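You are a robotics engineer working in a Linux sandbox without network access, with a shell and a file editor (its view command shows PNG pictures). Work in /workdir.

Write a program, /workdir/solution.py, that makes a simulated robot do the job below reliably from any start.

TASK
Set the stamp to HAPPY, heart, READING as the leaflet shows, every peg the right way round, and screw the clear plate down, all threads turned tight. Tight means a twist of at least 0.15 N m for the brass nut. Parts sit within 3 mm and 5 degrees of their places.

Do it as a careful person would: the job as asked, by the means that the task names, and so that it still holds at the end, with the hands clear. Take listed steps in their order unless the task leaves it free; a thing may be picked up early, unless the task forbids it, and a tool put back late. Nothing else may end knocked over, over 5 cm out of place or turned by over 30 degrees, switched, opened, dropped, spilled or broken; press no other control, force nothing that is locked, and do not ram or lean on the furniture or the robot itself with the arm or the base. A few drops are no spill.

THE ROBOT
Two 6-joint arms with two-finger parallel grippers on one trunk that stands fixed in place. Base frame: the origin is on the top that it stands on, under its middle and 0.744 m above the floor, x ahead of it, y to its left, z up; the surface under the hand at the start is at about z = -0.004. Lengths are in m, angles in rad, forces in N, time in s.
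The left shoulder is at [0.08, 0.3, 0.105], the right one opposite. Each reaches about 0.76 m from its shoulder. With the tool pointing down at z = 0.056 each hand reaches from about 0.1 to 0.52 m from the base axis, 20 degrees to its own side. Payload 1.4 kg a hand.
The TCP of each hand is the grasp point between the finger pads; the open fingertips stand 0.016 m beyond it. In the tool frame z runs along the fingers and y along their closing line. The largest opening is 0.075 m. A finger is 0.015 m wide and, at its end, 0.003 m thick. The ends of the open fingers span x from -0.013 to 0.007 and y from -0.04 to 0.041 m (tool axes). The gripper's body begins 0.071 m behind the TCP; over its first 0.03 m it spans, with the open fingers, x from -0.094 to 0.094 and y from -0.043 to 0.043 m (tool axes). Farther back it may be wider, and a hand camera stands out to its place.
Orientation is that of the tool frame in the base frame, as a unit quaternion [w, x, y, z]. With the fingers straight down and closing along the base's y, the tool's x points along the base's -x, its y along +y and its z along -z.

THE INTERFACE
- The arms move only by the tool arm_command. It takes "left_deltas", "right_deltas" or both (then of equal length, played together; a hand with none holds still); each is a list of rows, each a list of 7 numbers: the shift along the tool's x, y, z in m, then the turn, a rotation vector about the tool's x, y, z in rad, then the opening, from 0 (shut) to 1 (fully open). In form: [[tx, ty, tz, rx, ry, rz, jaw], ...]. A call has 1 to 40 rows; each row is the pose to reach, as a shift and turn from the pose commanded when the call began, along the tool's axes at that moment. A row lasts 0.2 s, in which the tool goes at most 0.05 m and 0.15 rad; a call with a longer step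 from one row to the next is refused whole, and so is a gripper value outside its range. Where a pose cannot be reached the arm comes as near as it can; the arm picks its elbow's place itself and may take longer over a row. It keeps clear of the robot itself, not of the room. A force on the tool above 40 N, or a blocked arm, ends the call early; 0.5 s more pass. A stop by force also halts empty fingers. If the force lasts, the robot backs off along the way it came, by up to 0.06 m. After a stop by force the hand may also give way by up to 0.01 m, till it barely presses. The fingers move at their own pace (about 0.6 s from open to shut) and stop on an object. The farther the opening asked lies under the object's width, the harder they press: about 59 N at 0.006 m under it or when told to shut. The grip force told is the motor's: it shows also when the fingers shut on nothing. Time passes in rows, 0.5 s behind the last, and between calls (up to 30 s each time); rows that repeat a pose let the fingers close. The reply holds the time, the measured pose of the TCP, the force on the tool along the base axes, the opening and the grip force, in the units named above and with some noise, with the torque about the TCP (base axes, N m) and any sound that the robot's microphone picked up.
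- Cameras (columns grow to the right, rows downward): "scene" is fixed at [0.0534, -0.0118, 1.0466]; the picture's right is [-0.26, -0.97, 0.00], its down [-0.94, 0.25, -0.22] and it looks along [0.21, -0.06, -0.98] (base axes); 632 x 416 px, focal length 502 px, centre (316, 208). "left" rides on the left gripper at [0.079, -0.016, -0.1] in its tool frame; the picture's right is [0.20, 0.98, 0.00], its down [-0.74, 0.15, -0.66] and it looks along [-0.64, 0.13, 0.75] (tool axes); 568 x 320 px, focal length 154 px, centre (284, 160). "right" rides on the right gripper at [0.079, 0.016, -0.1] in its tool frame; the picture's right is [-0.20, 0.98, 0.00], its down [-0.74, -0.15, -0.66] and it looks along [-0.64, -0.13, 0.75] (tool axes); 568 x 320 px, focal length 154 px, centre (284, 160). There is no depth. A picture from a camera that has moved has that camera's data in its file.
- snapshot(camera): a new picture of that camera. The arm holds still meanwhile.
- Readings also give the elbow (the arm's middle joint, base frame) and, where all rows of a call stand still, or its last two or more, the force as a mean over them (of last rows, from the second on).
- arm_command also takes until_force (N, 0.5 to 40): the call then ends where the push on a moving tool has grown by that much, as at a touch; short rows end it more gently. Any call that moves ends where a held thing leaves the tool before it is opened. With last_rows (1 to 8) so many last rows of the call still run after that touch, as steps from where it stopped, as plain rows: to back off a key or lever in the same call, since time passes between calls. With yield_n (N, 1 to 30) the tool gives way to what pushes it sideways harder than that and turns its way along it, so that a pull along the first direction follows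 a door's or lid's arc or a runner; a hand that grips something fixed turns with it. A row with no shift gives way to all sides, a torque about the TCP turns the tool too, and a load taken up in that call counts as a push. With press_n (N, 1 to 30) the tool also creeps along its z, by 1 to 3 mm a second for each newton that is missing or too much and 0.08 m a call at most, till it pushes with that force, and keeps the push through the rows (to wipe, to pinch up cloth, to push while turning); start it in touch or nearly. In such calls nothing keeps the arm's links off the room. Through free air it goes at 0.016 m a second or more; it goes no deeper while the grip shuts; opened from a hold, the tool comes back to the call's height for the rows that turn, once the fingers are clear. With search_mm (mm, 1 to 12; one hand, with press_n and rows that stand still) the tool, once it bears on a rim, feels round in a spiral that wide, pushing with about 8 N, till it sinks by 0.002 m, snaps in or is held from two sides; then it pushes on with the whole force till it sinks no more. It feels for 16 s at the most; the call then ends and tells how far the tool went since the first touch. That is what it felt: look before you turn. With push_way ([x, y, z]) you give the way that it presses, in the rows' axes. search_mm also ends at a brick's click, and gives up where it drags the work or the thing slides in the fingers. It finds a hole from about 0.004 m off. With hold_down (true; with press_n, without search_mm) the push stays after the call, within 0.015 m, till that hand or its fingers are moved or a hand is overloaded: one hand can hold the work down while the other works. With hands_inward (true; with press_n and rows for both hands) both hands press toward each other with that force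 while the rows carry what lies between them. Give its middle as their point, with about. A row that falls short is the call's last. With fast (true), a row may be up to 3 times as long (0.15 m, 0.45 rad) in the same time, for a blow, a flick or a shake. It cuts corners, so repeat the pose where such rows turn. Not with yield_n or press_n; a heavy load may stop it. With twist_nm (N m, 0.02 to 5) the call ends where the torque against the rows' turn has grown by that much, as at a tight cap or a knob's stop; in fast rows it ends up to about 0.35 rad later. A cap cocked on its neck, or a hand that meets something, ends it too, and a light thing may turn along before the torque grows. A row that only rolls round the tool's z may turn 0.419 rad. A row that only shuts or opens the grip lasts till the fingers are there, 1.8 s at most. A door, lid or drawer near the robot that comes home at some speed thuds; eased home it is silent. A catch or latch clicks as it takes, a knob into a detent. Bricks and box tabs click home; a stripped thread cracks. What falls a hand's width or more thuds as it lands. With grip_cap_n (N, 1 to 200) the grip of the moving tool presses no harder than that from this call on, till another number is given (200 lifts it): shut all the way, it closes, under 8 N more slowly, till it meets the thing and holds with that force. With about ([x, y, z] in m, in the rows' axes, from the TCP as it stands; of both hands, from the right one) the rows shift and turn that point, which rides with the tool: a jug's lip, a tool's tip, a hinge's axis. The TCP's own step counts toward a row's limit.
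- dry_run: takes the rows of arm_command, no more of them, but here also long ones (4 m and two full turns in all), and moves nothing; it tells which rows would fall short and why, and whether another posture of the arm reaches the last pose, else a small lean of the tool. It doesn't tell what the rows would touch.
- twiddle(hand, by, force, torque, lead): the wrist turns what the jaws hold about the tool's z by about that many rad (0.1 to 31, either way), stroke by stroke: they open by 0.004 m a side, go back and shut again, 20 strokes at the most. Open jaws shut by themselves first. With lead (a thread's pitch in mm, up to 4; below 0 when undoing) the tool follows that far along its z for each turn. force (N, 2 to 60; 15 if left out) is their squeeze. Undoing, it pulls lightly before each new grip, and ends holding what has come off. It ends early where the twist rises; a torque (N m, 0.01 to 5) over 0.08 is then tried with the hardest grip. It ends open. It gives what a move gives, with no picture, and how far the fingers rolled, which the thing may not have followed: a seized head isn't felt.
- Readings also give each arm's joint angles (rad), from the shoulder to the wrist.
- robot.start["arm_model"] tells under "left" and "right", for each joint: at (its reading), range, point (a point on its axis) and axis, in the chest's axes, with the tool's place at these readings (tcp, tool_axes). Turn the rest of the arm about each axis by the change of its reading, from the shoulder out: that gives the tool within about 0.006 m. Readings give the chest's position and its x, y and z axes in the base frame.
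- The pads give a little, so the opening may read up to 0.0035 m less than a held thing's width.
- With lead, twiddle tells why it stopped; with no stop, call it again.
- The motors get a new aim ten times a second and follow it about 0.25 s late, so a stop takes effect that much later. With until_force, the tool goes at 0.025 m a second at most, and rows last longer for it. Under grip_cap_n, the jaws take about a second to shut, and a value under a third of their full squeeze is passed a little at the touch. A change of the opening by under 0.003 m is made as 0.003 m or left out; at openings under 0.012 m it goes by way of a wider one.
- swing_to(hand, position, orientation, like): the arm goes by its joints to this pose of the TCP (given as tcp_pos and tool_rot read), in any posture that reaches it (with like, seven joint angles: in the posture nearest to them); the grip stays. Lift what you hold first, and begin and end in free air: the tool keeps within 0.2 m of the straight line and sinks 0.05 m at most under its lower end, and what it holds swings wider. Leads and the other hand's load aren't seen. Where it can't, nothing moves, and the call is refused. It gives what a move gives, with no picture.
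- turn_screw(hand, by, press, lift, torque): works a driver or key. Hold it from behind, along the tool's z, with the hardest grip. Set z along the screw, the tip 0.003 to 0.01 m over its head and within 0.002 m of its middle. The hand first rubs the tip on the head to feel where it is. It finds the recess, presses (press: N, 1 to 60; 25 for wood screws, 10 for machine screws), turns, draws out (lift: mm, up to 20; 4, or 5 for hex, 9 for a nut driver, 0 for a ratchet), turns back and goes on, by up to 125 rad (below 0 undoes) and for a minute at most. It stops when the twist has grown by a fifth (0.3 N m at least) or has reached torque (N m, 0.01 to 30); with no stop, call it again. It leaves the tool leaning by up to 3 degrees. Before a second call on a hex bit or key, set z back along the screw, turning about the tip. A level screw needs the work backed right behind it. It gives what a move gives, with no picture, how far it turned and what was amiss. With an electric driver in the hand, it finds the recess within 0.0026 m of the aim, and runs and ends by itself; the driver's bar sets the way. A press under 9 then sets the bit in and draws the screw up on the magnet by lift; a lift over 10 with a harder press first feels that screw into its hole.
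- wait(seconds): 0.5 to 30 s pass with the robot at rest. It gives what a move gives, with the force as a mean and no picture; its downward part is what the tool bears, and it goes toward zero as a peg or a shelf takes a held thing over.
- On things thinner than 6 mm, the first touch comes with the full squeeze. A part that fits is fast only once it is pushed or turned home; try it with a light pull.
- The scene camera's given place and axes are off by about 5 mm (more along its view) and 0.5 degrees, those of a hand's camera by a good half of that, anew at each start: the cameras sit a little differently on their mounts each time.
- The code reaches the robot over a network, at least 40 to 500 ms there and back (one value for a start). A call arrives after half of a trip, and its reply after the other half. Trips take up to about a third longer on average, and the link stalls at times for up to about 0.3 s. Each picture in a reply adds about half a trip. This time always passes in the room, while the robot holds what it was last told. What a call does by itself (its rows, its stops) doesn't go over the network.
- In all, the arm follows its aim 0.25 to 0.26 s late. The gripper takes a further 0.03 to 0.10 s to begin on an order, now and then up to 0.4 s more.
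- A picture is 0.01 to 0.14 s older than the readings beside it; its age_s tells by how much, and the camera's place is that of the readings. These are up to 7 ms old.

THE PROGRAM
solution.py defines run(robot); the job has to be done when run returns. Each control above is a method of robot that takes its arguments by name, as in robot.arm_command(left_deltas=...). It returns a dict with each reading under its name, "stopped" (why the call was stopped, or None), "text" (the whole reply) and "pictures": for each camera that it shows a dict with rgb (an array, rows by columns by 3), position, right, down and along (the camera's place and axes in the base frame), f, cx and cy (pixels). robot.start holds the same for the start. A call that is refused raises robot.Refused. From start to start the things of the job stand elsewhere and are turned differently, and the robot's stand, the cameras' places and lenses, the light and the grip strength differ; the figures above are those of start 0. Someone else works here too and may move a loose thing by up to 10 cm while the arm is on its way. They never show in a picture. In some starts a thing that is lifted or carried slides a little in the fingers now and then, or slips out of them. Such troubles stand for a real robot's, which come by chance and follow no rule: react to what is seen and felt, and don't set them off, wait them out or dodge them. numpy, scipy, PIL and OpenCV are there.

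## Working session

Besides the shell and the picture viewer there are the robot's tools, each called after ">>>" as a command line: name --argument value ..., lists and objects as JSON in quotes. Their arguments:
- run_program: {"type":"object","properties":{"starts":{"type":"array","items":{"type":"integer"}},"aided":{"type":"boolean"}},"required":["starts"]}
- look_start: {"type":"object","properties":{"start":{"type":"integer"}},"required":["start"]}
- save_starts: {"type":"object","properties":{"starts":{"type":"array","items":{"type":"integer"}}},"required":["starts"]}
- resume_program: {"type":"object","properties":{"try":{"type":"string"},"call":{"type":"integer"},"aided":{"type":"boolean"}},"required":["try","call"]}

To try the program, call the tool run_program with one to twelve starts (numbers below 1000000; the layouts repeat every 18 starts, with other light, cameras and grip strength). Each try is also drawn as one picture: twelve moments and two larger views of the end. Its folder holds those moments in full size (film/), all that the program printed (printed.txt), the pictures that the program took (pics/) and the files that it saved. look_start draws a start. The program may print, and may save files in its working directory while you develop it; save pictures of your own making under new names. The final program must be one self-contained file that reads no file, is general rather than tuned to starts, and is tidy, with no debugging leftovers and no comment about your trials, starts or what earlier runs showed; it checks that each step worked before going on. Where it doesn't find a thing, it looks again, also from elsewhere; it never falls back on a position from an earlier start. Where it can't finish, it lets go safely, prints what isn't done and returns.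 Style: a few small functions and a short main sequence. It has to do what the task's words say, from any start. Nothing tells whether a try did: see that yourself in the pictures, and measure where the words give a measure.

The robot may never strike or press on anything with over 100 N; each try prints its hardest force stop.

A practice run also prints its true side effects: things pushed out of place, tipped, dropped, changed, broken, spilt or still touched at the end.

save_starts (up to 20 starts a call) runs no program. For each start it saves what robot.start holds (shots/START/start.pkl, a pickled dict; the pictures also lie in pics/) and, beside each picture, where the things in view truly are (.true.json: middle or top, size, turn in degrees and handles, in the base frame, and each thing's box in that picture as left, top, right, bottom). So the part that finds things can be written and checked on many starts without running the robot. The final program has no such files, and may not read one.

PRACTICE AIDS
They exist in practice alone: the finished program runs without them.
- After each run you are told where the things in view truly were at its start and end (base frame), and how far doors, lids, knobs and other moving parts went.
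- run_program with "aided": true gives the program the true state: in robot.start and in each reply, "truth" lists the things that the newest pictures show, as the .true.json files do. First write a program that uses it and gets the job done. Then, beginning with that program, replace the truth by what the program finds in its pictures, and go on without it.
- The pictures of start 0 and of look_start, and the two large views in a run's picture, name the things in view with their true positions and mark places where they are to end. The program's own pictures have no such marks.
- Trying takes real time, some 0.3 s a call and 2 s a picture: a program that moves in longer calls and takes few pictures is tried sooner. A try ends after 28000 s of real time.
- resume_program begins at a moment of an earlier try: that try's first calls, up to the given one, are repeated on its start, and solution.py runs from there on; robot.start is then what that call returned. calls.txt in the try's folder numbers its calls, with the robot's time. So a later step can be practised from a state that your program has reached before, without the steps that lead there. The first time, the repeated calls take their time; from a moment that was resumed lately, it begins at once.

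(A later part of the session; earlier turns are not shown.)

```bash
cd /workdir && ls . src dev runs | head -150 && wc -l src/*.py && cat src/00_head.py src/05_shapes.py src/10_arm.py
```

```text
.:
__pycache__
cache
dev
mont.py
pics
runs
shots
solution.py
src
start0
up.py
v

dev:
b1.py
b10.py
b11.py
b2.py
b3.py
b4.py
b5.py
b6.py
b7.py
b8.py
b9.py
c0.py
c1.py
c2.py
c3.py
c4.py
c5.py
c6.py
c7.py
c8.py
cams004.pkl
d1.py
d2.py
d3.py
d4.py
d5.py
data.py
e1.py
e2.py
ed.py
edge.py
env.py
exp_base.py
g.py
hook.py
j.sh
kin.py
mk.sh
n.sh
par.sh
re.sh
rp.py
rs.sh
t0.py
t1.py
t2.py
t3.py
vis.py
x0.py
x1.py
x2.py
x3.py

runs:
006_start0
006_start6
006_start7
006_start8
007_start12
008_start2
009_start19
009_start20
009_start21
009_start22
009_start23
009_start27
009_start28
009_start29
009_start31
009_start32
009_start34
009_start35
010_start33
011_start12
012_start12
013_start12
014_start12
014_start3
015_start3
016_start1
016_start12
017_start1
017_start10
017_start11
017_start12
017_start2
017_start5
017_start6
017_start8
018_start1
019_start1
020_start1
021_start1
022_start1

src:
00_head.py
05_shapes.py
10_arm.py
20_view.py
25_labels.py
30_fit.py
35_search.py
40_table.py
45_plan.py
50_hand.py
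60_job.py
   78 src/00_head.py
  148 src/05_shapes.py
  202 src/10_arm.py
   86 src/20_view.py
  173 src/25_labels.py
  106 src/30_fit.py
  138 src/35_search.py
  198 src/40_table.py
  130 src/45_plan.py
  192 src/50_hand.py
   82 src/60_job.py
 1533 total
"""Sets the letter stamp to HAPPY, heart, READING and screws its clear plate down.

The hands first film the table, which calibrates both arms and maps the things on it.
Each part is then carried to its place, guided and checked by the hand's camera.
After any surprise the table is filmed again and the work goes on from what is seen.
"""
from contextlib import suppress
from functools import cached_property, lru_cache, partial
from itertools import product
from types import SimpleNamespace

import cv2
import numpy as np
from numpy.linalg import inv, norm, solve
from scipy.optimize import linear_sum_assignment
from scipy.spatial.distance import cdist
from scipy.spatial.transform import Rotation

MM = 0.001
DICE = np.random.default_rng(0)


class Trouble(Exception):
    """A step did not go as planned."""


# ---------------------------------------------------------------- geometry

def pose(shift=(0, 0, 0), turn=(0, 0, 0)):
    """The 4 x 4 pose for a shift and a rotation vector, or a stack of them."""
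    shift, turn = np.broadcast_arrays(np.asarray(shift, float), np.asarray(turn, float))
    angle = norm(turn, axis=-1)[..., None, None] + 1e-12
    K = np.zeros(turn.shape + (3,))
    K[..., [2, 0, 1], [1, 2, 0]] = turn
    K = (K - np.swapaxes(K, -1, -2)) / angle
    T = np.zeros(turn.shape[:-1] + (4, 4)) + np.eye(4)
    T[..., :3, :3] += np.sin(angle) * K + (1 - np.cos(angle)) * K @ K
    T[..., :3, 3] = shift
    return T


def turned(axis, angle):
    return pose(turn=np.multiply.outer(angle, np.eye(3)["xyz".index(axis)]))


def shifted(axis, length):
    return pose(np.multiply.outer(length, np.eye(3)["xyz".index(axis)]))


def turn_of(T):
    return Rotation.from_matrix(T[..., :3, :3]).as_rotvec()


def frame(axes, origin):
    return pose(origin, turn_of(np.transpose(axes)))


def apply(T, points):
    """Points carried by a pose; a stack of poses gives a stack of point lists."""
    moved = np.asarray(points) @ np.swapaxes(T[..., :3, :3], -1, -2)
    return moved + (T[:3, 3] if T.ndim == 2 else T[..., None, :3, 3])


def gap(A, B):
    """The distance and the angle between two poses."""
    return norm(A[:3, 3] - B[:3, 3]), norm(turn_of(inv(A) @ B))


def between(A, B, count):
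    D = inv(A) @ B
    share = np.linspace(0, 1, count + 1)[1:, None]
    return A @ pose(share * D[:3, 3], share * turn_of(D))


def heading(T):
    return np.arctan2(T[1, 0], T[0, 0])


# ---------------------------------------------------------------- shapes, in mm at their usual size

SQUARE = np.array([[-0.5, -0.5], [0.5, -0.5], [0.5, 0.5], [-0.5, 0.5]])
CUBE = np.array(list(product((-1, 1), repeat=3)))
HEAD, PEG_LENGTH, LABEL_LEVEL = 18 * MM, 43 * MM, 47 * MM
MAT_TOP, RACK_TOP, HOLDER_TOP = 6 * MM, 17 * MM, 22 * MM
ROWS = (["H", "A", "P", "P", "Y", "heart"], list("READING"))
SOCKETS = [(name, (i - (len(row) - 1) / 2) * 20.6, y) for row, y in zip(ROWS, (18.5, -18.5)) for i, name in enumerate(row)]
STUDS = (-88.5, 88.5)


def line(a, b, count):
    """Sample points along an edge, each with the edge's direction."""
    along = np.subtract(b, a)
    share = (np.arange(count)[:, None] + 0.8) / (count + 0.6)
    return np.c_[(a + share * along) * MM, [along / norm(along)] * count]


def rectangle(x, y, z, length, width, count):
    corners = np.c_[SQUARE * [length, width] + [x, y], [z] * 4]
    return [line(a, b, count) for a, b in zip(corners, np.roll(corners, 1, 0))]


def prism(top, bottom, length, width, count):
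    """The upright and the lower edges of a block."""
    posts = [line([*corner, top], [*corner, bottom], 5) for corner in SQUARE * [length, width]]
    return posts + rectangle(0, 0, bottom, length, width, count)


def circle(x, z, radius, count):
    t = np.arange(count) * 2 * np.pi / count
    return [np.c_[np.c_[x + radius * np.cos(t), radius * np.sin(t), z + 0 * t] * MM, -np.sin(t), np.cos(t), 0 * t]]


class Shape:
    """Edges to see and blocks (x, y, top, length, width, height) to avoid, from the middle of the top.

    A part is pinched across its width, at a depth under its top, from one of its sides.
    """

    def __init__(self, name, edges, blocks, clear_blocks=(), width=0, depth=0, sides=2):
        self.name, self.edges, self.opaque = name, np.vstack(edges), [True] * len(blocks) + [False] * len(clear_blocks)
        blocks = np.array([*blocks, *clear_blocks])
        self.width, self.depth, self.sides = width * MM, depth * MM, sides
        self.halves = blocks[:, 3:] * MM / 2
        self.middles = blocks[:, :3] * MM - self.halves * [0, 0, 1]


PEG = Shape("peg", rectangle(0, 0, 0, 18, 18, 4) + prism(0, -22, 18, 18, 4) + prism(-22, -41, 14.2, 14.2, 3),
            [(0, 0, 0, 18, 18, 22), (0, 0, -22, 14.2, 14.2, 21)], width=18, depth=10, sides=4)
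HOLDER, FULL_HOLDER = (
    Shape("holder", sum((rectangle(x, y, z, side, side, 2) for _, x, y in SOCKETS), rectangle(0, 0, 0, 212, 78.2, 20)),
          [(0, 0, 0, 212, 78, 22)] + [(x, 0, 44, 8, 8, 44) for x in STUDS]) for z, side in ((0, 14.8), (22, 17.8)))
RACKS = [Shape("rack", rectangle(0, 0, 0, 128, 138, 16), [(0, 0, 0, 128, 138, 11), (x, 4.7, -11, 246, 256, 6), *fittings])
         for x, fittings in [(-46, [(-124.3, y, 0, 60, 8, 11) for y in (71, -60.7)]),
                             (46, [(117.5, y, 3, 6, 6, 14) for y in (44.5, -36.5)])]]
PLATE = Shape("plate", rectangle(0, 0, 0, 101, 13, 10) + prism(0, -22, 101, 13, 10),
              [(0, 0, 0, 101, 13, 22)], [(0, 0, -22, 208, 58, 8)], width=13, depth=11)
NUT = Shape("nut", circle(0, 0, 12.3, 24) + circle(0, 0, 3, 8) + circle(0, -9, 12.3, 24),
            [(0, 0, 0, 17.3, 17.3, 9), (0, 0, 0, 23, 9, 9), (0, 0, 0, 9, 23, 9), (0, 0, -9, 10, 10, 5)],
            width=24.5, depth=4, sides=24)
LEAFLET = Shape("leaflet", [line([0, -210, 0], [0, 210, 0], 40)] + [line([0, y, 0], [30, y, 0], 5) for y in (-210, 210)],
                [(150, 0, 0, 304, 450, 200)])


# A finger's sections along the tool's z: how far back it reaches along x, and how thick it is.
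FINGER = np.array([(16.5, -6, 2.5), (0, -20, 5.5), (-15, -35, 9), (-40, -63, 18), (-53, -97, 24), (-70, -97, 25)])


def wires(corners, count):
    """Points along the twelve edges of a six-sided body."""
    return np.vstack([np.linspace(corners[i], corners[i + bit], count) for bit in (1, 2, 4) for i in range(8) if not i & bit])


def hand_parts(opening):
    """The corners of the hand's convex parts in the tool's frame, the camera last."""
    sections = np.array([[(x, y, z) for x in (back, 7.3) for y in (0, thick)] for z, back, thick in FINGER]) * MM
    pieces = np.hstack([sections[1:], sections[:-1]]) + [0, opening / 2, 0]
    blocks = [([53, 44, 16], [-44, 0, -76]), ([30, 30, 35], [-44, 0, -125]), ([17, 32, 19], [85, 0, -112])]
    return [*pieces, *(pieces * [1, -1, 1])] + [(CUBE * half + middle) * MM for half, middle in blocks]


class Thing:
    """A shape somewhere on the table or in a hand."""

    def __init__(self, shape, T, size=1.0, name=None):
        self.shape, self.T, self.size, self.name, self.seated = shape, T, size, name or shape.name, False
        self.expect(T, [0.01, 0.01, 0.01, 0.02, 0.02, 0.3])

    def expect(self, T, give, axes=np.eye(4), growth=1e-6):
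        """Sets where a fit expects the thing, and how far it may shift and turn along these axes."""
        self.prior = SimpleNamespace(T=T, give=np.r_[give, growth], axes=axes[:3, :3], size=self.size)

    def place(self, points):
        return apply(self.T, self.size * np.asarray(points))

    @property
    def middle(self):
        return self.place(self.shape.middles[0])

    @property
    def upright(self):
        return self.T[2, 2] > 0.9

    @property
    def hull(self):
        """Points all over its blocks, in its own frame."""
        return self.size * np.vstack([wires(middle + CUBE * half, 3 + int(half.max() / 0.01))
                                      for middle, half in zip(self.shape.middles, self.shape.halves)])

    def cuts(self, things):
        """Whether its main block reaches well into one of these things."""
        into, half = blocks_of(things)
        core = self.place(self.shape.middles[0] + 0.6 * CUBE * self.shape.halves[0])
        return (abs(apply(into, core)) < half[:, None]).all(-1).any()


class Relief:
    """The height of some things over each spot of the table."""

    CELL, LOW, SIZE = 2 * MM, np.array([-0.3, -1.1]), np.array([650, 1100])

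    def __init__(self, things):
        self.maps = {0: np.zeros(self.SIZE, np.float32)}
        for into, half in zip(*blocks_of(things)):
            corners = np.array(self.cells(apply(inv(into), CUBE * half)))
            window = tuple(map(slice, corners.min(1), corners.max(1) + 1))
            start = (self.LOW + np.dstack(np.mgrid[window]) * self.CELL) @ into[:3, :2].T + into[:3, 3]
            enter, leave = np.sort([(side * half - start) / (into[:3, 2] + 1e-9) for side in (-1, 1)], 0)
            top = leave.min(-1) * (enter.max(-1) < leave.min(-1))
            self.maps[0][window] = np.maximum(self.maps[0][window], top)

    def cells(self, points):
        return tuple(np.moveaxis(np.clip(np.int32((points[..., :2] - self.LOW) / self.CELL + 0.5), 0, self.SIZE - 1), -1, 0))

    def at(self, points, within=0):
        """The greatest height within so many millimetres of each point."""
        if within not in self.maps:
            self.maps[within] = cv2.dilate(self.maps[0], cv2.getStructuringElement(cv2.MORPH_ELLIPSE, (within + 1,) * 2))
        return self.maps[within][self.cells(points)]


def blocks_of(things):
    """The maps into the things' blocks, and the blocks' half sides."""
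    return (inv(np.vstack([thing.T @ pose(thing.size * thing.shape.middles) for thing in things])),
            np.vstack([thing.size * thing.shape.halves for thing in things]))


# ---------------------------------------------------------------- the arms

JOINT_AXES = np.eye(3)[[2, 1, 1, 1, 0, 2]]
FULL_OPENING = 0.075
TREMOR = np.array([5.5, 15, -11.5, 10, 9, 7]) * 1e-3
# Rows: the base's pose, joint zeros, sag under weight, backlash, the camera's mount.
USUAL_ERRORS = np.array([[0, 0, 0.004, 0, -0.01, 0], [0] * 6, [0, -0.02, 0.02, -0.12, -0.13, 0],
                         [-0.0026, -0.0009, -0.0003, -0.0014, -0.0014, -0.0007], [0] * 6])
ERROR_SPREAD = np.array([[0.01, 0.005, 0.01, 0.005, 0.01, 1e-5], [0.015] * 3 + [0.06] * 3, [0.05] * 6,
                         [0.001] * 6, [0.004] * 3 + [0.005] * 3])


class Arm:
    """One arm with its hand: kinematics, calibration and moves in the table's frame."""

    def __init__(self, robot, side):
        self.robot, self.side, self.outward = robot, side, 1 if side == "left" else -1
        model, chest = robot.start["arm_model"][side], np.array(robot.start["chest position"])
        point, axis, at, span = (np.delete(model[key], 2, 0) for key in ("point", "axis", "at", "range"))
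        base = np.r_[point[0, :2], point[1, 2]]
        wrist = point[4] + axis[4] * (axis[4] @ (point[5] - point[4]))
        self.links = norm(np.diff([base, *point[1:4], wrist], axis=0), axis=1)
        self.tip = np.dot(model["tool_axes"], model["tcp"] - wrist)
        self.base = pose(base + chest)
        tool = frame(model["tool_axes"], model["tcp"] + chest)
        self.mount = inv(tool) @ camera_pose(robot.start["pictures"][side])
        self.motors = self.order = self.ik(inv(self.base) @ tool)
        sense = np.sign([a @ F[:3, :3] @ b for a, F, b in zip(axis, self.frames(self.motors), JOINT_AXES)])
        self.low, self.high = np.sort(sense * (span.T - at), 0) + self.motors
        self.errors = USUAL_ERRORS.copy()
        self.way, self.opening = np.zeros(6), FULL_OPENING
        self.reply, self.in_step = robot.start, False

    def frames(self, q):
        """The frames of the six joints and of the tool, from the arm's base."""
        steps = np.zeros((6, 3))
        steps[[1, 2, 3, 4], [0, 2, 2, 2]] = self.links
        joints = pose(steps, np.asarray(q)[..., None] * JOINT_AXES)
        frames = [joints[..., 0, :, :]]
        for i in range(1, 6):
            frames.append(frames[-1] @ joints[..., i, :, :])
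        return frames + [frames[-1] @ pose(self.tip)]

    def ik(self, T):
        offset, upper, fore, drop = self.links
        x, y, z = np.moveaxis(T[..., :3, 3] - T[..., :3, :3] @ self.tip, -1, 0)
        swivel = np.arctan2(y, x)
        R = turned("z", -swivel) @ T
        pitch = np.arctan2(R[..., 0, 2], R[..., 2, 2]) % (2 * np.pi)
        x, z = np.hypot(x, y) - offset - drop * np.sin(pitch), z - drop * np.cos(pitch)
        with np.errstate(invalid="ignore"):
            elbow = np.arccos((x * x + z * z - upper ** 2 - fore ** 2) / (2 * upper * fore))
            swing = np.arcsin(-R[..., 1, 2])
        shoulder = np.arctan2(x, z) - np.arctan2(fore * np.sin(elbow), upper + fore * np.cos(elbow))
        roll = np.arctan2(R[..., 1, 0], R[..., 1, 1])
        return np.stack([swivel, shoulder, elbow, pitch - shoulder - elbow, swing, roll], -1)

    def bend(self, q, errors):
        """How far the links stand from the angles that the motors tell."""
        *joints, tool = self.frames(q)
        weight = tool[..., :3, 3] - 0.1 * tool[..., :3, 2]
        lever = [np.cross(F[..., :3, :3] @ a, weight - F[..., :3, 3])[..., 2] for F, a in zip(joints, JOINT_AXES)]
        return errors[..., 1, :] + errors[..., 2, :] * np.stack(lever, -1)

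    def tool_at(self, q, errors=None):
        errors = self.errors if errors is None else errors
        foot = self.base @ pose(errors[..., 0, :3], errors[..., 0, 3:])
        return foot @ self.frames(q + self.bend(q, errors))[-1]

    def joints_for(self, T):
        q = self.ik(inv(self.base @ pose(self.errors[0, :3], self.errors[0, 3:])) @ T)
        return q - self.bend(q - self.bend(q, self.errors), self.errors)

    def slack(self, q):
        """How far a posture stays from the joints' limits and from a stretched elbow."""
        low = self.low + [0, 0, 0.45, 0, 0, 0]
        return np.nan_to_num(np.minimum(q - low, self.high - q).min(-1), nan=-1)

    @property
    def q(self):
        return self.motors + self.errors[3] * self.way

    @property
    def tool(self):
        return self.tool_at(self.q)

    @property
    def width(self):
        return self.reply[self.side + "_grip_width"]

    def note(self, told):
        motors = self.ik(inv(self.base) @ told)
        self.way = np.clip(self.way + (motors - self.motors) / np.maximum(-self.errors[3], 0.002), -1, 1)
        self.motors = motors

    def call(self, control, **arguments):
        try:
            self.reply = getattr(self.robot, control)(**arguments)
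        except self.robot.Refused as refusal:
            raise Trouble(f"the {self.side} arm refused a move: {refusal}")
        w, *xyz = self.reply[self.side + "_tool_rot"]
        self.note(pose(self.reply[self.side + "_tcp_pos"], Rotation.from_quat([*xyz, w]).as_rotvec()))
        if "short" in self.reply["text"]: note("SHORT", self.reply["text"][:200], self.reply["text"][-300:]) #DEV
        if self.reply["stopped"]:
            self.in_step = False
        return self.reply

    def get_in_step(self):
        """Makes the commanded pose known, since rows count from it."""
        if not self.in_step:
            self.order = np.clip(self.motors, self.low + 0.03, self.high - 0.03)
            T = self.base @ self.frames(self.order)[-1]
            *xyz, w = Rotation.from_matrix(T[:3, :3]).as_quat().tolist()
            reply = self.call("swing_to", hand=self.side, position=T[:3, 3].tolist(), orientation=[w, *xyz])
            self.in_step = not reply["stopped"]

    def send(self, orders, **options):
        """Plays joint orders as rows; tells why the arm stopped early, if it did."""
        while len(orders):
            D = inv(self.frames(self.order)[-1]) @ self.frames(np.array(orders[:40]))[-1]
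            rows = np.c_[D[:, :3, 3], turn_of(D), [self.opening / FULL_OPENING] * len(D)]
            rows = rows[np.maximum.accumulate(norm(rows[:, 3:6], axis=1)) < 2.8]
            self.order, orders = orders[len(rows) - 1], orders[len(rows):]
            stopped = self.call("arm_command", **{self.side + "_deltas": rows.tolist()}, **options)["stopped"]
            if stopped:
                return stopped

    def follow(self, path, pace=0.04, exact=False):
        """Moves through joint postures. An exact move trembles a little, which frees the joints of their friction."""
        if (self.slack(np.array(path)) < 0).any():
            raise Trouble(f"a pose is out of the {self.side} arm's reach")
        self.get_in_step()
        orders = [self.order]
        for goal in path:
            way = self.frames(np.linspace(orders[-1], goal, 9))[-1][:, :3, 3]
            rows = max(8 * norm(np.diff(way, axis=0), axis=1).max() / pace, self.sweep(goal - orders[-1]) / (0.06 if exact else 0.14))
            orders += list(np.linspace(orders[-1], goal, int(rows) + 2)[1:])
        strength = np.r_[[1.5] * (len(orders) - 1), np.linspace(1.8, 0.7, 11), 0] if exact else np.zeros(len(orders))
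        tremor = np.outer(strength * (-1) ** np.arange(len(strength)), TREMOR)
        orders = (orders[1:] + orders[-1:] * 12)[:len(tremor)] + tremor
        stopped = self.send(np.clip(orders, self.low + 0.005, self.high - 0.005))
        if stopped:
            raise Trouble(f"the {self.side} arm was stopped: {stopped}")

    @staticmethod
    def sweep(step):
        """A bound on how far the tool turns in a step of the joints."""
        return abs(step[0]) + np.hypot(step[4], abs(step[1:4].sum()) + abs(step[5]))

    def grip(self, opening, force=200):
        self.get_in_step()
        self.opening = opening
        self.send([self.order] * 2, grip_cap_n=force)

    def look(self):
        picture = self.robot.snapshot(camera=self.side)["pictures"][self.side]
        self.note(camera_pose(picture) @ inv(self.mount))
        return View(self, picture)

    def posture(self, swivel, reach, height, pitch=0, swing=0, roll=0):
        """Joints for a wrist at this reach and height, swivelled toward the arm's own side."""
        wrist = turned("z", swivel * self.outward) @ shifted("x", reach) @ shifted("z", height)
        return self.ik(wrist @ turned("y", np.pi - pitch) @ turned("x", swing) @ turned("z", roll) @ pose(self.tip))

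    @cached_property
    def parked(self):
        return self.posture(0.9, 0.28, 0.2, 0.15)

    @cached_property
    def lookouts(self):
        """Varied postures that keep the hand well above the table and off the camera's pole."""
        spans = [(-1.35, 0.9), (0.18, 0.47), (0.13, 0.2), (-0.15, 0.6), (-0.6, 0.6), (-1.9, 1.9)]
        q = self.posture(*DICE.uniform(*np.transpose(spans), (5000, 6)).T)
        q = q[self.slack(q) > 0.06]
        x, y, z = apply(self.tool_at(q), np.vstack(hand_parts(FULL_OPENING))).T
        return q[((z > 0.1) & (x < 0.42 + 0.4 * z) & (np.hypot(x, y) > 0.08) & (x > 0)).all(0)]

    def views_of(self, targets, count):
        """The lookouts that together see these points best from all sides, in a short order."""
        cameras = self.tool_at(self.lookouts) @ self.mount
        x, y, z = np.moveaxis(apply(inv(cameras), targets), -1, 0)
        ray = cameras[:, None, :3, 3] - targets
        worth = (abs(x) < 1.6 * z) * (y > -0.9 * z) * (y < -0.3 * z) * ray[..., 2] / norm(ray, axis=-1) ** 4
        side = np.arctan2(ray[..., 1], ray[..., 0]) // (np.pi / 2) % 4
        worth = worth[..., None] * (0.05 + (side[..., None] == np.arange(4)))
        worth *= DICE.uniform(0.7, 1, (len(worth), 1, 1))
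        chosen = []
        for _ in range(count):
            gain = np.log(20 + worth[chosen].sum(0) + worth).sum((1, 2))
            gain[chosen] = 0
            chosen.append(gain.argmax())
        tour = [self.q]
        while chosen:
            chosen.sort(key=lambda i: -norm((self.lookouts[i] - tour[-1]) * [2, 1, 1, 1, 1, 1]))
            tour.append(self.lookouts[chosen.pop()])
        return tour[1:]


def camera_pose(picture):
    return frame([picture["right"], picture["down"], picture["along"]], picture["position"])
```

```bash
cd /workdir && cat src/40_table.py src/45_plan.py
```

```text
# ---------------------------------------------------------------- mapping the table

FLAT = [0.02, 0.02, 0.0007, 0.002, 0.002, 0.1]
# A shape, how many there are, the least score, how far off a hint may be, and its ways to rest: levels, tilt, turns.
SOUGHT = [
    (PEG, 18, 0.6, [0.001, 0.001, 0.002, 0.02, 0.02, 0.1], [((43, 49), (0, 0, 0), 0.25)]),
    (PLATE, 1, 0.56, [0.003, 0.003, 0.004, 0.15, 0.1, 0.04], [((31, 37, 43, 48, 74), (0, 0, 0), 0.5), ((39,), (0.33, 0, 0), 1)]),
    (NUT, 2, 0.8, [0.002, 0.002, 0.003, 0.2, 0.2, 1e-4], [((13, 19, 66), (0, 0, 0), 0.01), ((15, 21), (0, 0.68, 0), 1)]),
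    (PEG, 18, 0.58, [0.002, 0.002, 0.002, 0.1, 0.1, 0.08], [((9, 15, 26, 31), (0, np.pi / 2, 0), 1)]),
]


def grid(xs, ys, z):
    return np.array(list(product(xs, ys, [z])))


def levelled(T, level):
    return pose([*T[:2, 3], level], [0, 0, heading(T)])


def film(arm, targets, count):
    views = []
    for q in arm.views_of(targets, count):
        arm.follow([q])
        views.append(arm.look())
    arm.follow([arm.parked])
    return views


def work_area(left, right):
    """Points all over the mats of the two racks, and round them."""
    x, y, _ = left.middle - right.middle
    half = np.hypot(x, y) / 2 + 0.2
    return apply(pose((left.middle + right.middle) / 2, [0, 0, np.arctan2(-x, y)]),
                 grid(np.linspace(-0.19, 0.19, 8), np.linspace(-half, half, 17), 0.015))


def calibrate_on_labels(views):
    fits = [fit for view in views for fit in view.labels]
    single = [fit for fit in fits if fit.name not in ("A", "P")]
    for some, spread, tolerances in (single, 0.06, (300, 100, 30)), (fits, 0.02, (30,)), (fits, 0.008, ()):
        pegs, sights = pegs_from(some, spread)
        for peg in pegs:
            peg.expect(peg.T, [0.1, 0.1, 0.004, 0.02, 0.02, 1], growth=0.1)
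        adjust(sights, tolerances + (10, 5, 3, 2), (Thing, View, Arm))
    if len(pegs) < 5:
        raise Trouble("too few labels were seen")
    return pegs, sights


def find_fixtures(edges, size, floor):
    """The holder and the two racks, on a table at this level."""
    holder = edges.find(HOLDER, size, shifted("z", floor + HOLDER_TOP * size), 1, 1)
    racks = edges.find(RACKS[0], size, pose([0, 0, floor + RACK_TOP * size], [0, 0, -np.pi]), 2, 0.5)
    if len(holder + racks) < 3:
        raise Trouble("the holder or a rack was not found")
    racks.sort(key=lambda found: -found[1][1, 3])
    fixtures = [Thing(shape, T, size) for shape, (_, T) in zip([HOLDER, *RACKS], holder + racks)]
    for thing, level in zip(fixtures, (HOLDER_TOP, RACK_TOP, RACK_TOP)):
        thing.expect(levelled(thing.T, level * size), FLAT, growth=0.03)
    return fixtures


def calibrate(views, area):
    """Corrects both arms' errors so that the table is the level 0; gives the holder and the racks."""
    pegs, sights = calibrate_on_labels(views)
    size = np.median([peg.size for peg in pegs])
    fixtures = find_fixtures(EdgeMap(views, area.min(0), area.max(0)), size, LABEL_LEVEL - 0.0485 * size)
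    for peg in pegs:
        peg.expect(peg.T, [0.1, 0.1, 0.1, 0.02, 0.02, 1], growth=0.1)
    for reach in 3, 2, 1.5:
        outlines = [edge_sight(view, thing, pegs, reach) for thing in fixtures for view in best_views(thing, views, 24)]
        adjust(sights + outlines, (3, 2), (Thing, View, Arm))
    if min(agreement(thing, best_views(thing, views), pegs)[0] for thing in fixtures) < 0.45:
        raise Trouble("the pictures don't agree on the holder and the racks")
    return fixtures


class Table:
    """What stands where on the table, as last seen."""

    def __init__(self, arms):
        self.arms, self.things, self.setbacks = arms, [], 0
        feet = [(*arm.base[:2, 3] / MM, top, *sides, top) for arm in arms for top, *sides in ((25, 140, 220), (500, 110, 110))]
        self.trunk = Thing(Shape("trunk", [[]], feet + [(0, 0, 900, 90, 90, 900), (20, 0, 30, 130, 130, 30)]), np.eye(4))

    def all(self, shape):
        return [thing for thing in self.things if thing.shape is shape]

    def loose(self, shape):
        return [thing for thing in self.all(shape) if not thing.seated]

    @property
    def holder(self):
        return self.things[0]

    def relief(self, without=None):
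        return Relief([self.trunk] + [thing for thing in self.things if thing is not without])

    def seats(self, x, y, top, ways):
        """The poses of a part whose top is at this point of the holder, in mm, in so many equal ways."""
        return self.holder.T @ pose(np.array([x, y, top]) * MM * self.size) @ turned("z", np.arange(ways) * 2 * np.pi / ways)

    def move(self, thing, T):
        """Notes a thing's new pose; what sits in the holder goes with it."""
        for part in self.things:
            if part.seated and thing is self.holder:
                part.T = T @ inv(thing.T) @ part.T
        thing.T = T

    def survey(self):
        """Films the table with both hands and maps it; the first film also calibrates the arms."""
        views = self.film(self.area, 20) if self.things else self.first_films()
        self.map(views)
        if self.doubts:
            self.map(views + self.film(np.array(self.doubts), 9))

    def first_films(self):
        views, self.area = [], grid(np.linspace(0.1, 0.55, 9), np.linspace(-0.65, 0.65, 25), 0.025)
        for arm in self.arms:
            arm.errors = USUAL_ERRORS.copy()
        for count in 12 + 3 * self.setbacks, 16:
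            views += self.film(self.area, count)
            fixtures = calibrate(views, self.area)
            self.area = work_area(*fixtures[1:])
        self.things = fixtures
        return views

    def film(self, targets, count):
        return [view for arm in self.arms for view in film(arm, targets, count)]

    def map(self, views):
        edges = EdgeMap(views, self.area.min(0) - 0.08, self.area.max(0) + [0.2, 0.08, 0])
        known, seated = self.loose(PEG), [thing for thing in self.things if thing.seated]
        self.things, self.size, self.doubts = self.things[:3] + seated, self.holder.size, []
        for thing in self.things[:3]:
            self.find_again(thing, edges, views, known + seated)
        foot = turned("z", -np.pi / 5) @ turned("y", np.radians(-64))
        self.things += [Thing(LEAFLET, T) for _, T in edges.find(LEAFLET, 1, foot, 1, 0.2)]
        for shape, most, least, give, rests in SOUGHT:
            edges.explain(self.things)
            hints = [hint for levels, tilt, turns in rests for level in levels
                     for hint in edges.find(shape, self.size, pose([0, 0, level * MM * self.size], tilt), 25, turns)]
            fits = self.examine(shape, hints, least, give, views)
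            for score, thing in fits:
                if score > least and len(self.all(shape)) < most and not thing.cuts(self.things):
                    self.things.append(thing)
                    thing.score = score #DEV
            if len(self.all(shape)) < most and rests is not SOUGHT[0][-1]:
                self.doubts += [thing.middle for _, thing in fits if not thing.cuts(self.things)]
            for score, thing in fits: #DEV
                if not thing.cuts(self.things): note('rejected', shape.name, round(score, 2), thing.T[:3, 3]); break #DEV
        for peg in self.loose(PEG):
            peg.scores = glyph_scores(peg, best_views(peg, views, 8), self.things) * peg.upright + self.hunch(peg, known)
        self.name_pegs()

    def find_again(self, thing, edges, views, pegs):
        """Follows the holder or a rack, which may have been shifted a little."""
        rest = pose([0, 0, thing.T[2, 3]], [0, 0, heading(thing.T) - np.pi / 3])
        poses = [thing.T] + [T for _, T in edges.find(thing.shape, thing.size, rest, 6, 1 / 3) if gap(T, thing.T)[0] < 0.2]
        trials = [Thing(thing.shape, T, thing.size) for T in poses]
        for trial in trials:
            trial.expect(trial.T, FLAT)
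        self.move(thing, max(trials, key=lambda trial: refine(trial, best_views(trial, views), pegs)).T)

    def examine(self, shape, hints, least, give, views):
        """Fits a shape at the likeliest hints; gives the fits with their scores, best first."""
        fits = []
        for hint, T in sorted(hints, key=lambda hint: -hint[0]):
            thing = Thing(shape, T, self.size)
            sure = [other for score, other in fits if score > least + 0.12]
            tries = sum(norm(other.middle - thing.middle) < 0.025 for _, other in fits if other not in sure)
            if hint > 0.25 * least and len(fits) < len(sure) + 10 and tries < 3 and not thing.cuts(self.things + sure):
                thing.expect(T, give, T)
                near = best_views(thing, views, 10)
                search(thing, partial(agreement, thing, near, self.things + sure), 2 if give[3] < 0.05 else 10)
                score = hint / 2 + refine(thing, near, self.things + sure)
                fits.append((score + (0.35 * hole_darkness(thing, near) if shape is NUT else 0), thing))
        return sorted(fits, key=lambda fit: -fit[0])

    def hunch(self, peg, known):
        """A small lead for the letters of the nearer rack, and for the name that a peg had at this place."""
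        left, right = (norm(rack.middle - peg.middle) for rack in self.things[1:3])
        before = [other.name for other in known if norm(other.middle - peg.middle) < 8 * MM]
        return np.array([[0.12 * ((name < "L") == (left < right)) + 0.3 * (name in before)] for name in NAMES])

    def name_pegs(self):
        """Shares the set's letters out among the pegs, and turns each peg's frame the way its letter reads."""
        pegs = self.all(PEG)
        kinds = [NAMES.index(name) for name in [*NAMES, "A", "P"]]
        worth = np.reshape([peg.scores.max(1)[kinds] for peg in pegs], (-1, len(kinds)))
        for i, j in zip(*linear_sum_assignment(worth, maximize=True)):
            peg = pegs[i]
            peg.name = NAMES[kinds[j]]
            quarters = peg.scores[kinds[j], :2 if peg.name in SAME_UPSIDE_DOWN else 4].argmax()
            peg.T, peg.scores = peg.T @ turned("z", quarters * np.pi / 2), np.roll(peg.scores, -quarters, 1)


# ---------------------------------------------------------------- planning

PINCH = np.array([0.6, 0, 9.8]) * MM


@lru_cache
def hand_points(opening):
    return np.unique(np.vstack([wires(part, 7) for part in hand_parts(opening)]).round(4), axis=0)


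@lru_cache
def grasps_of(shape):
    """Tool poses in a part's frame, each with a cost for its awkwardness."""
    tilts = np.radians(np.arange(-120, 121, 15) if shape is PEG else [-40, -25, -12, 0, 12, 25] + [40] * (shape is NUT))
    side, tilt, back = np.transpose(list(product(range(shape.sides), tilts, (0, 4 * MM))))
    grasps = shifted("z", -shape.depth) @ turned("z", side * 2 * np.pi / shape.sides) @ turned("y", np.pi + tilt)
    return grasps @ pose(-PINCH) @ shifted("z", -back), 0.1 * abs(tilt) + 40 * back


def opening_for(thing):
    return round(thing.size * thing.shape.width + 11 * MM, 3)


def above(tool):
    """The pose from which the tool comes down to this one."""
    return shifted("z", np.clip(0.11 - tool[..., 2, 3], 0.02, 0.047)) @ tool


def stance_costs(arm, tools, opening, relief):
    """How awkward each tool pose is; endless where it can't be reached from above without touching something."""
    slack = np.minimum(*(arm.slack(arm.joints_for(T)) for T in (tools, above(tools))))
    costs = np.where(slack > 0.05, 2 * np.maximum(0.15 - slack, 0) + 1 + tools[:, 2, 2], np.inf)
    outline, reached = hand_points(opening), np.flatnonzero(slack > 0.05)
    for some in np.array_split(reached, len(reached) // 500 + 1):
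        tips, body = (apply(tools[some], outline[(outline[:, 2] > -16 * MM) == front]) for front in (True, False))
        tight, crowded, blocked = ((points[..., 2] < relief.at(points, within) + over * MM).any(1)
                                   for points, within, over in ((tips, 2, 1), (tips, 6, 1), (body, 8, 5)))
        costs[some] += np.where(tight | blocked, np.inf, 0.3 * crowded)
    return costs


def free_places(table, thing, relief):
    """Poses in which a part can be set down on flat, open ground between the racks' outer edges."""
    rests = [np.eye(4)] if thing.upright or thing.shape is not PEG else [np.eye(4), nearest_lying(thing.T)]
    places, middle = [], table.area.mean(0)
    for rest, _ in product(rests, range(900)):
        spot = middle + (DICE.choice(table.area) - middle) * [0.9, 0.7, 0] + DICE.uniform(-0.03, 0.03, 3)
        T = pose(spot * [1, 1, 0], [0, 0, DICE.uniform(-np.pi, np.pi)]) @ rest
        hull = apply(T, thing.hull)
        rim = hull + 10 * MM * np.sign(hull - hull.mean(0))
        level = relief.at(rim, 20 if thing.shape is PEG else 10).max()
        if level < min(relief.at(rim).min() + 1.5 * MM, 10 * MM):
            places.append(shifted("z", level - hull[:, 2].min()) @ T)
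    return places


def nearest_lying(T):
    return max(turned("y", np.pi / 2) @ turned("z", np.arange(4) * np.pi / 2), key=lambda rest: rest[2, :3] @ T[2, :3])


def spare_place(table, arm, thing, grasp):
    """The best place to set down a part that is held in this grasp."""
    relief = table.relief(without=thing)
    places = np.reshape(free_places(table, thing, relief), (-1, 4, 4))
    costs = stance_costs(arm, places @ grasp, opening_for(thing), relief) + 2 * norm(places[:, :3, 3] - table.holder.middle, axis=1)
    if not np.isfinite(costs).any():
        raise Trouble(f"there is no room for the {thing.name}")
    return places[costs.argmin()]


def next_move(table, thing, goals):
    """The arm, grasp and place for the first leg of a part's best way to a goal, and whether it is the last leg.

    Without goals, any place where the part stands upright will do.
    """
    relief, (grasps, awkward) = table.relief(without=thing), grasps_of(thing.shape)
    for stops in [], None:
        places = np.array([thing.T, *goals, *(free_places(table, thing, relief) if stops is None else stops)])
        tools = places[:, None] @ grasps
        steep, costs = tools[..., 2, 2] < -0.45, np.full((len(places), len(table.arms), len(grasps)), np.inf)
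        for k, arm in enumerate(table.arms):
            costs[:, k][steep] = stance_costs(arm, tools[steep], opening_for(thing), relief)
        costs += awkward + DICE.uniform(0, 0.01 + 0.3 * table.setbacks, costs.shape[1:])
        number = np.arange(len(places))
        costs[number > len(goals)] += norm(places[number > len(goals), :3, 3] - table.holder.middle, axis=1)[:, None, None]
        final = (number > 0) & (number <= len(goals) if len(goals) else places[:, 2, 2] > 0.9)
        if thing.shape is NUT and len(goals):
            costs[final] = np.mean([np.roll(costs[final], step, 0) for step in range(-3, 4)], 0)
        costs[final] += 4 * bool(len(goals)) * (1 + grasps[:, 2, 2])
        rest = np.where(final, 0, np.inf)[:, None, None]
        for _ in range(3):
            rest[1:] = np.minimum(rest, 1 + (costs + (costs + rest).min(0)).min((1, 2), keepdims=True))[1:]
        total = costs[0] + costs + rest
        place, k, grasp = np.unravel_index(total.argmin(), total.shape)
        if total.min() < (np.inf if stops is None else 1):
            note('plan', thing.name, table.arms[k].side, 'cost', round(total.min(), 2), 'tilt', np.degrees(np.arcsin(grasps[grasp, 2, 0])).round(), final[place]) #DEV
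            return table.arms[k], grasps[grasp], places[place], final[place]
    raise Trouble(f"no hand can bring the {thing.name} to its place")


def stroke_for(table, arm, nut, grasp, seat):
    """The poses of a nut on its stud through the longest clockwise stroke that this grasp allows."""
    poses = seat @ turned("z", -np.arange(120) * np.pi / 30)
    free = np.isfinite(stance_costs(arm, poses @ grasp, opening_for(nut), table.relief(without=nut)))
    runs = np.split(np.arange(120), np.flatnonzero(~free))
    longest = max(runs, key=len)[1:]
    if len(longest) < 5:
        raise Trouble("there is no room to turn the nut")
    return poses[longest]


def route(arm, end, points, relief):
    """Joint postures that lead to the end with these points of the hand well clear of everything."""
    def cost(path):
        postures = np.vstack([np.linspace(a, b, 30) for a, b in zip(path, path[1:])])
        spots = apply(arm.tool_at(postures), points)
        lack = np.clip(relief.at(spots, 16) + 0.025 - spots[..., 2], 0, 0.05).max(1)
        return lack.sum() + 0.02 * len(path) - 0.01 * (path[0][1] + path[-1][1]) + 99 * (arm.slack(postures).min() < 0.01)

    def lifted(q, lift):
        return q - np.eye(6)[1] * min(lift / norm(arm.frames(q)[-1][:2, 3]), 0.5) * (arm.tool_at(q)[2, 3] < 0.14)

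    def tucked(q):
        return arm.posture(q[0] * arm.outward, 0.3, 0.2, 0.15, 0, q[5])

    paths = [[lifted(arm.order, lift), *map(tucked, via), lifted(end, lift)]
             for via in ([], [arm.order, end]) for lift in (0.03, 0.05, 0.07, 0.1, 0.13)]
    return [*min(paths, key=cost), end]
```

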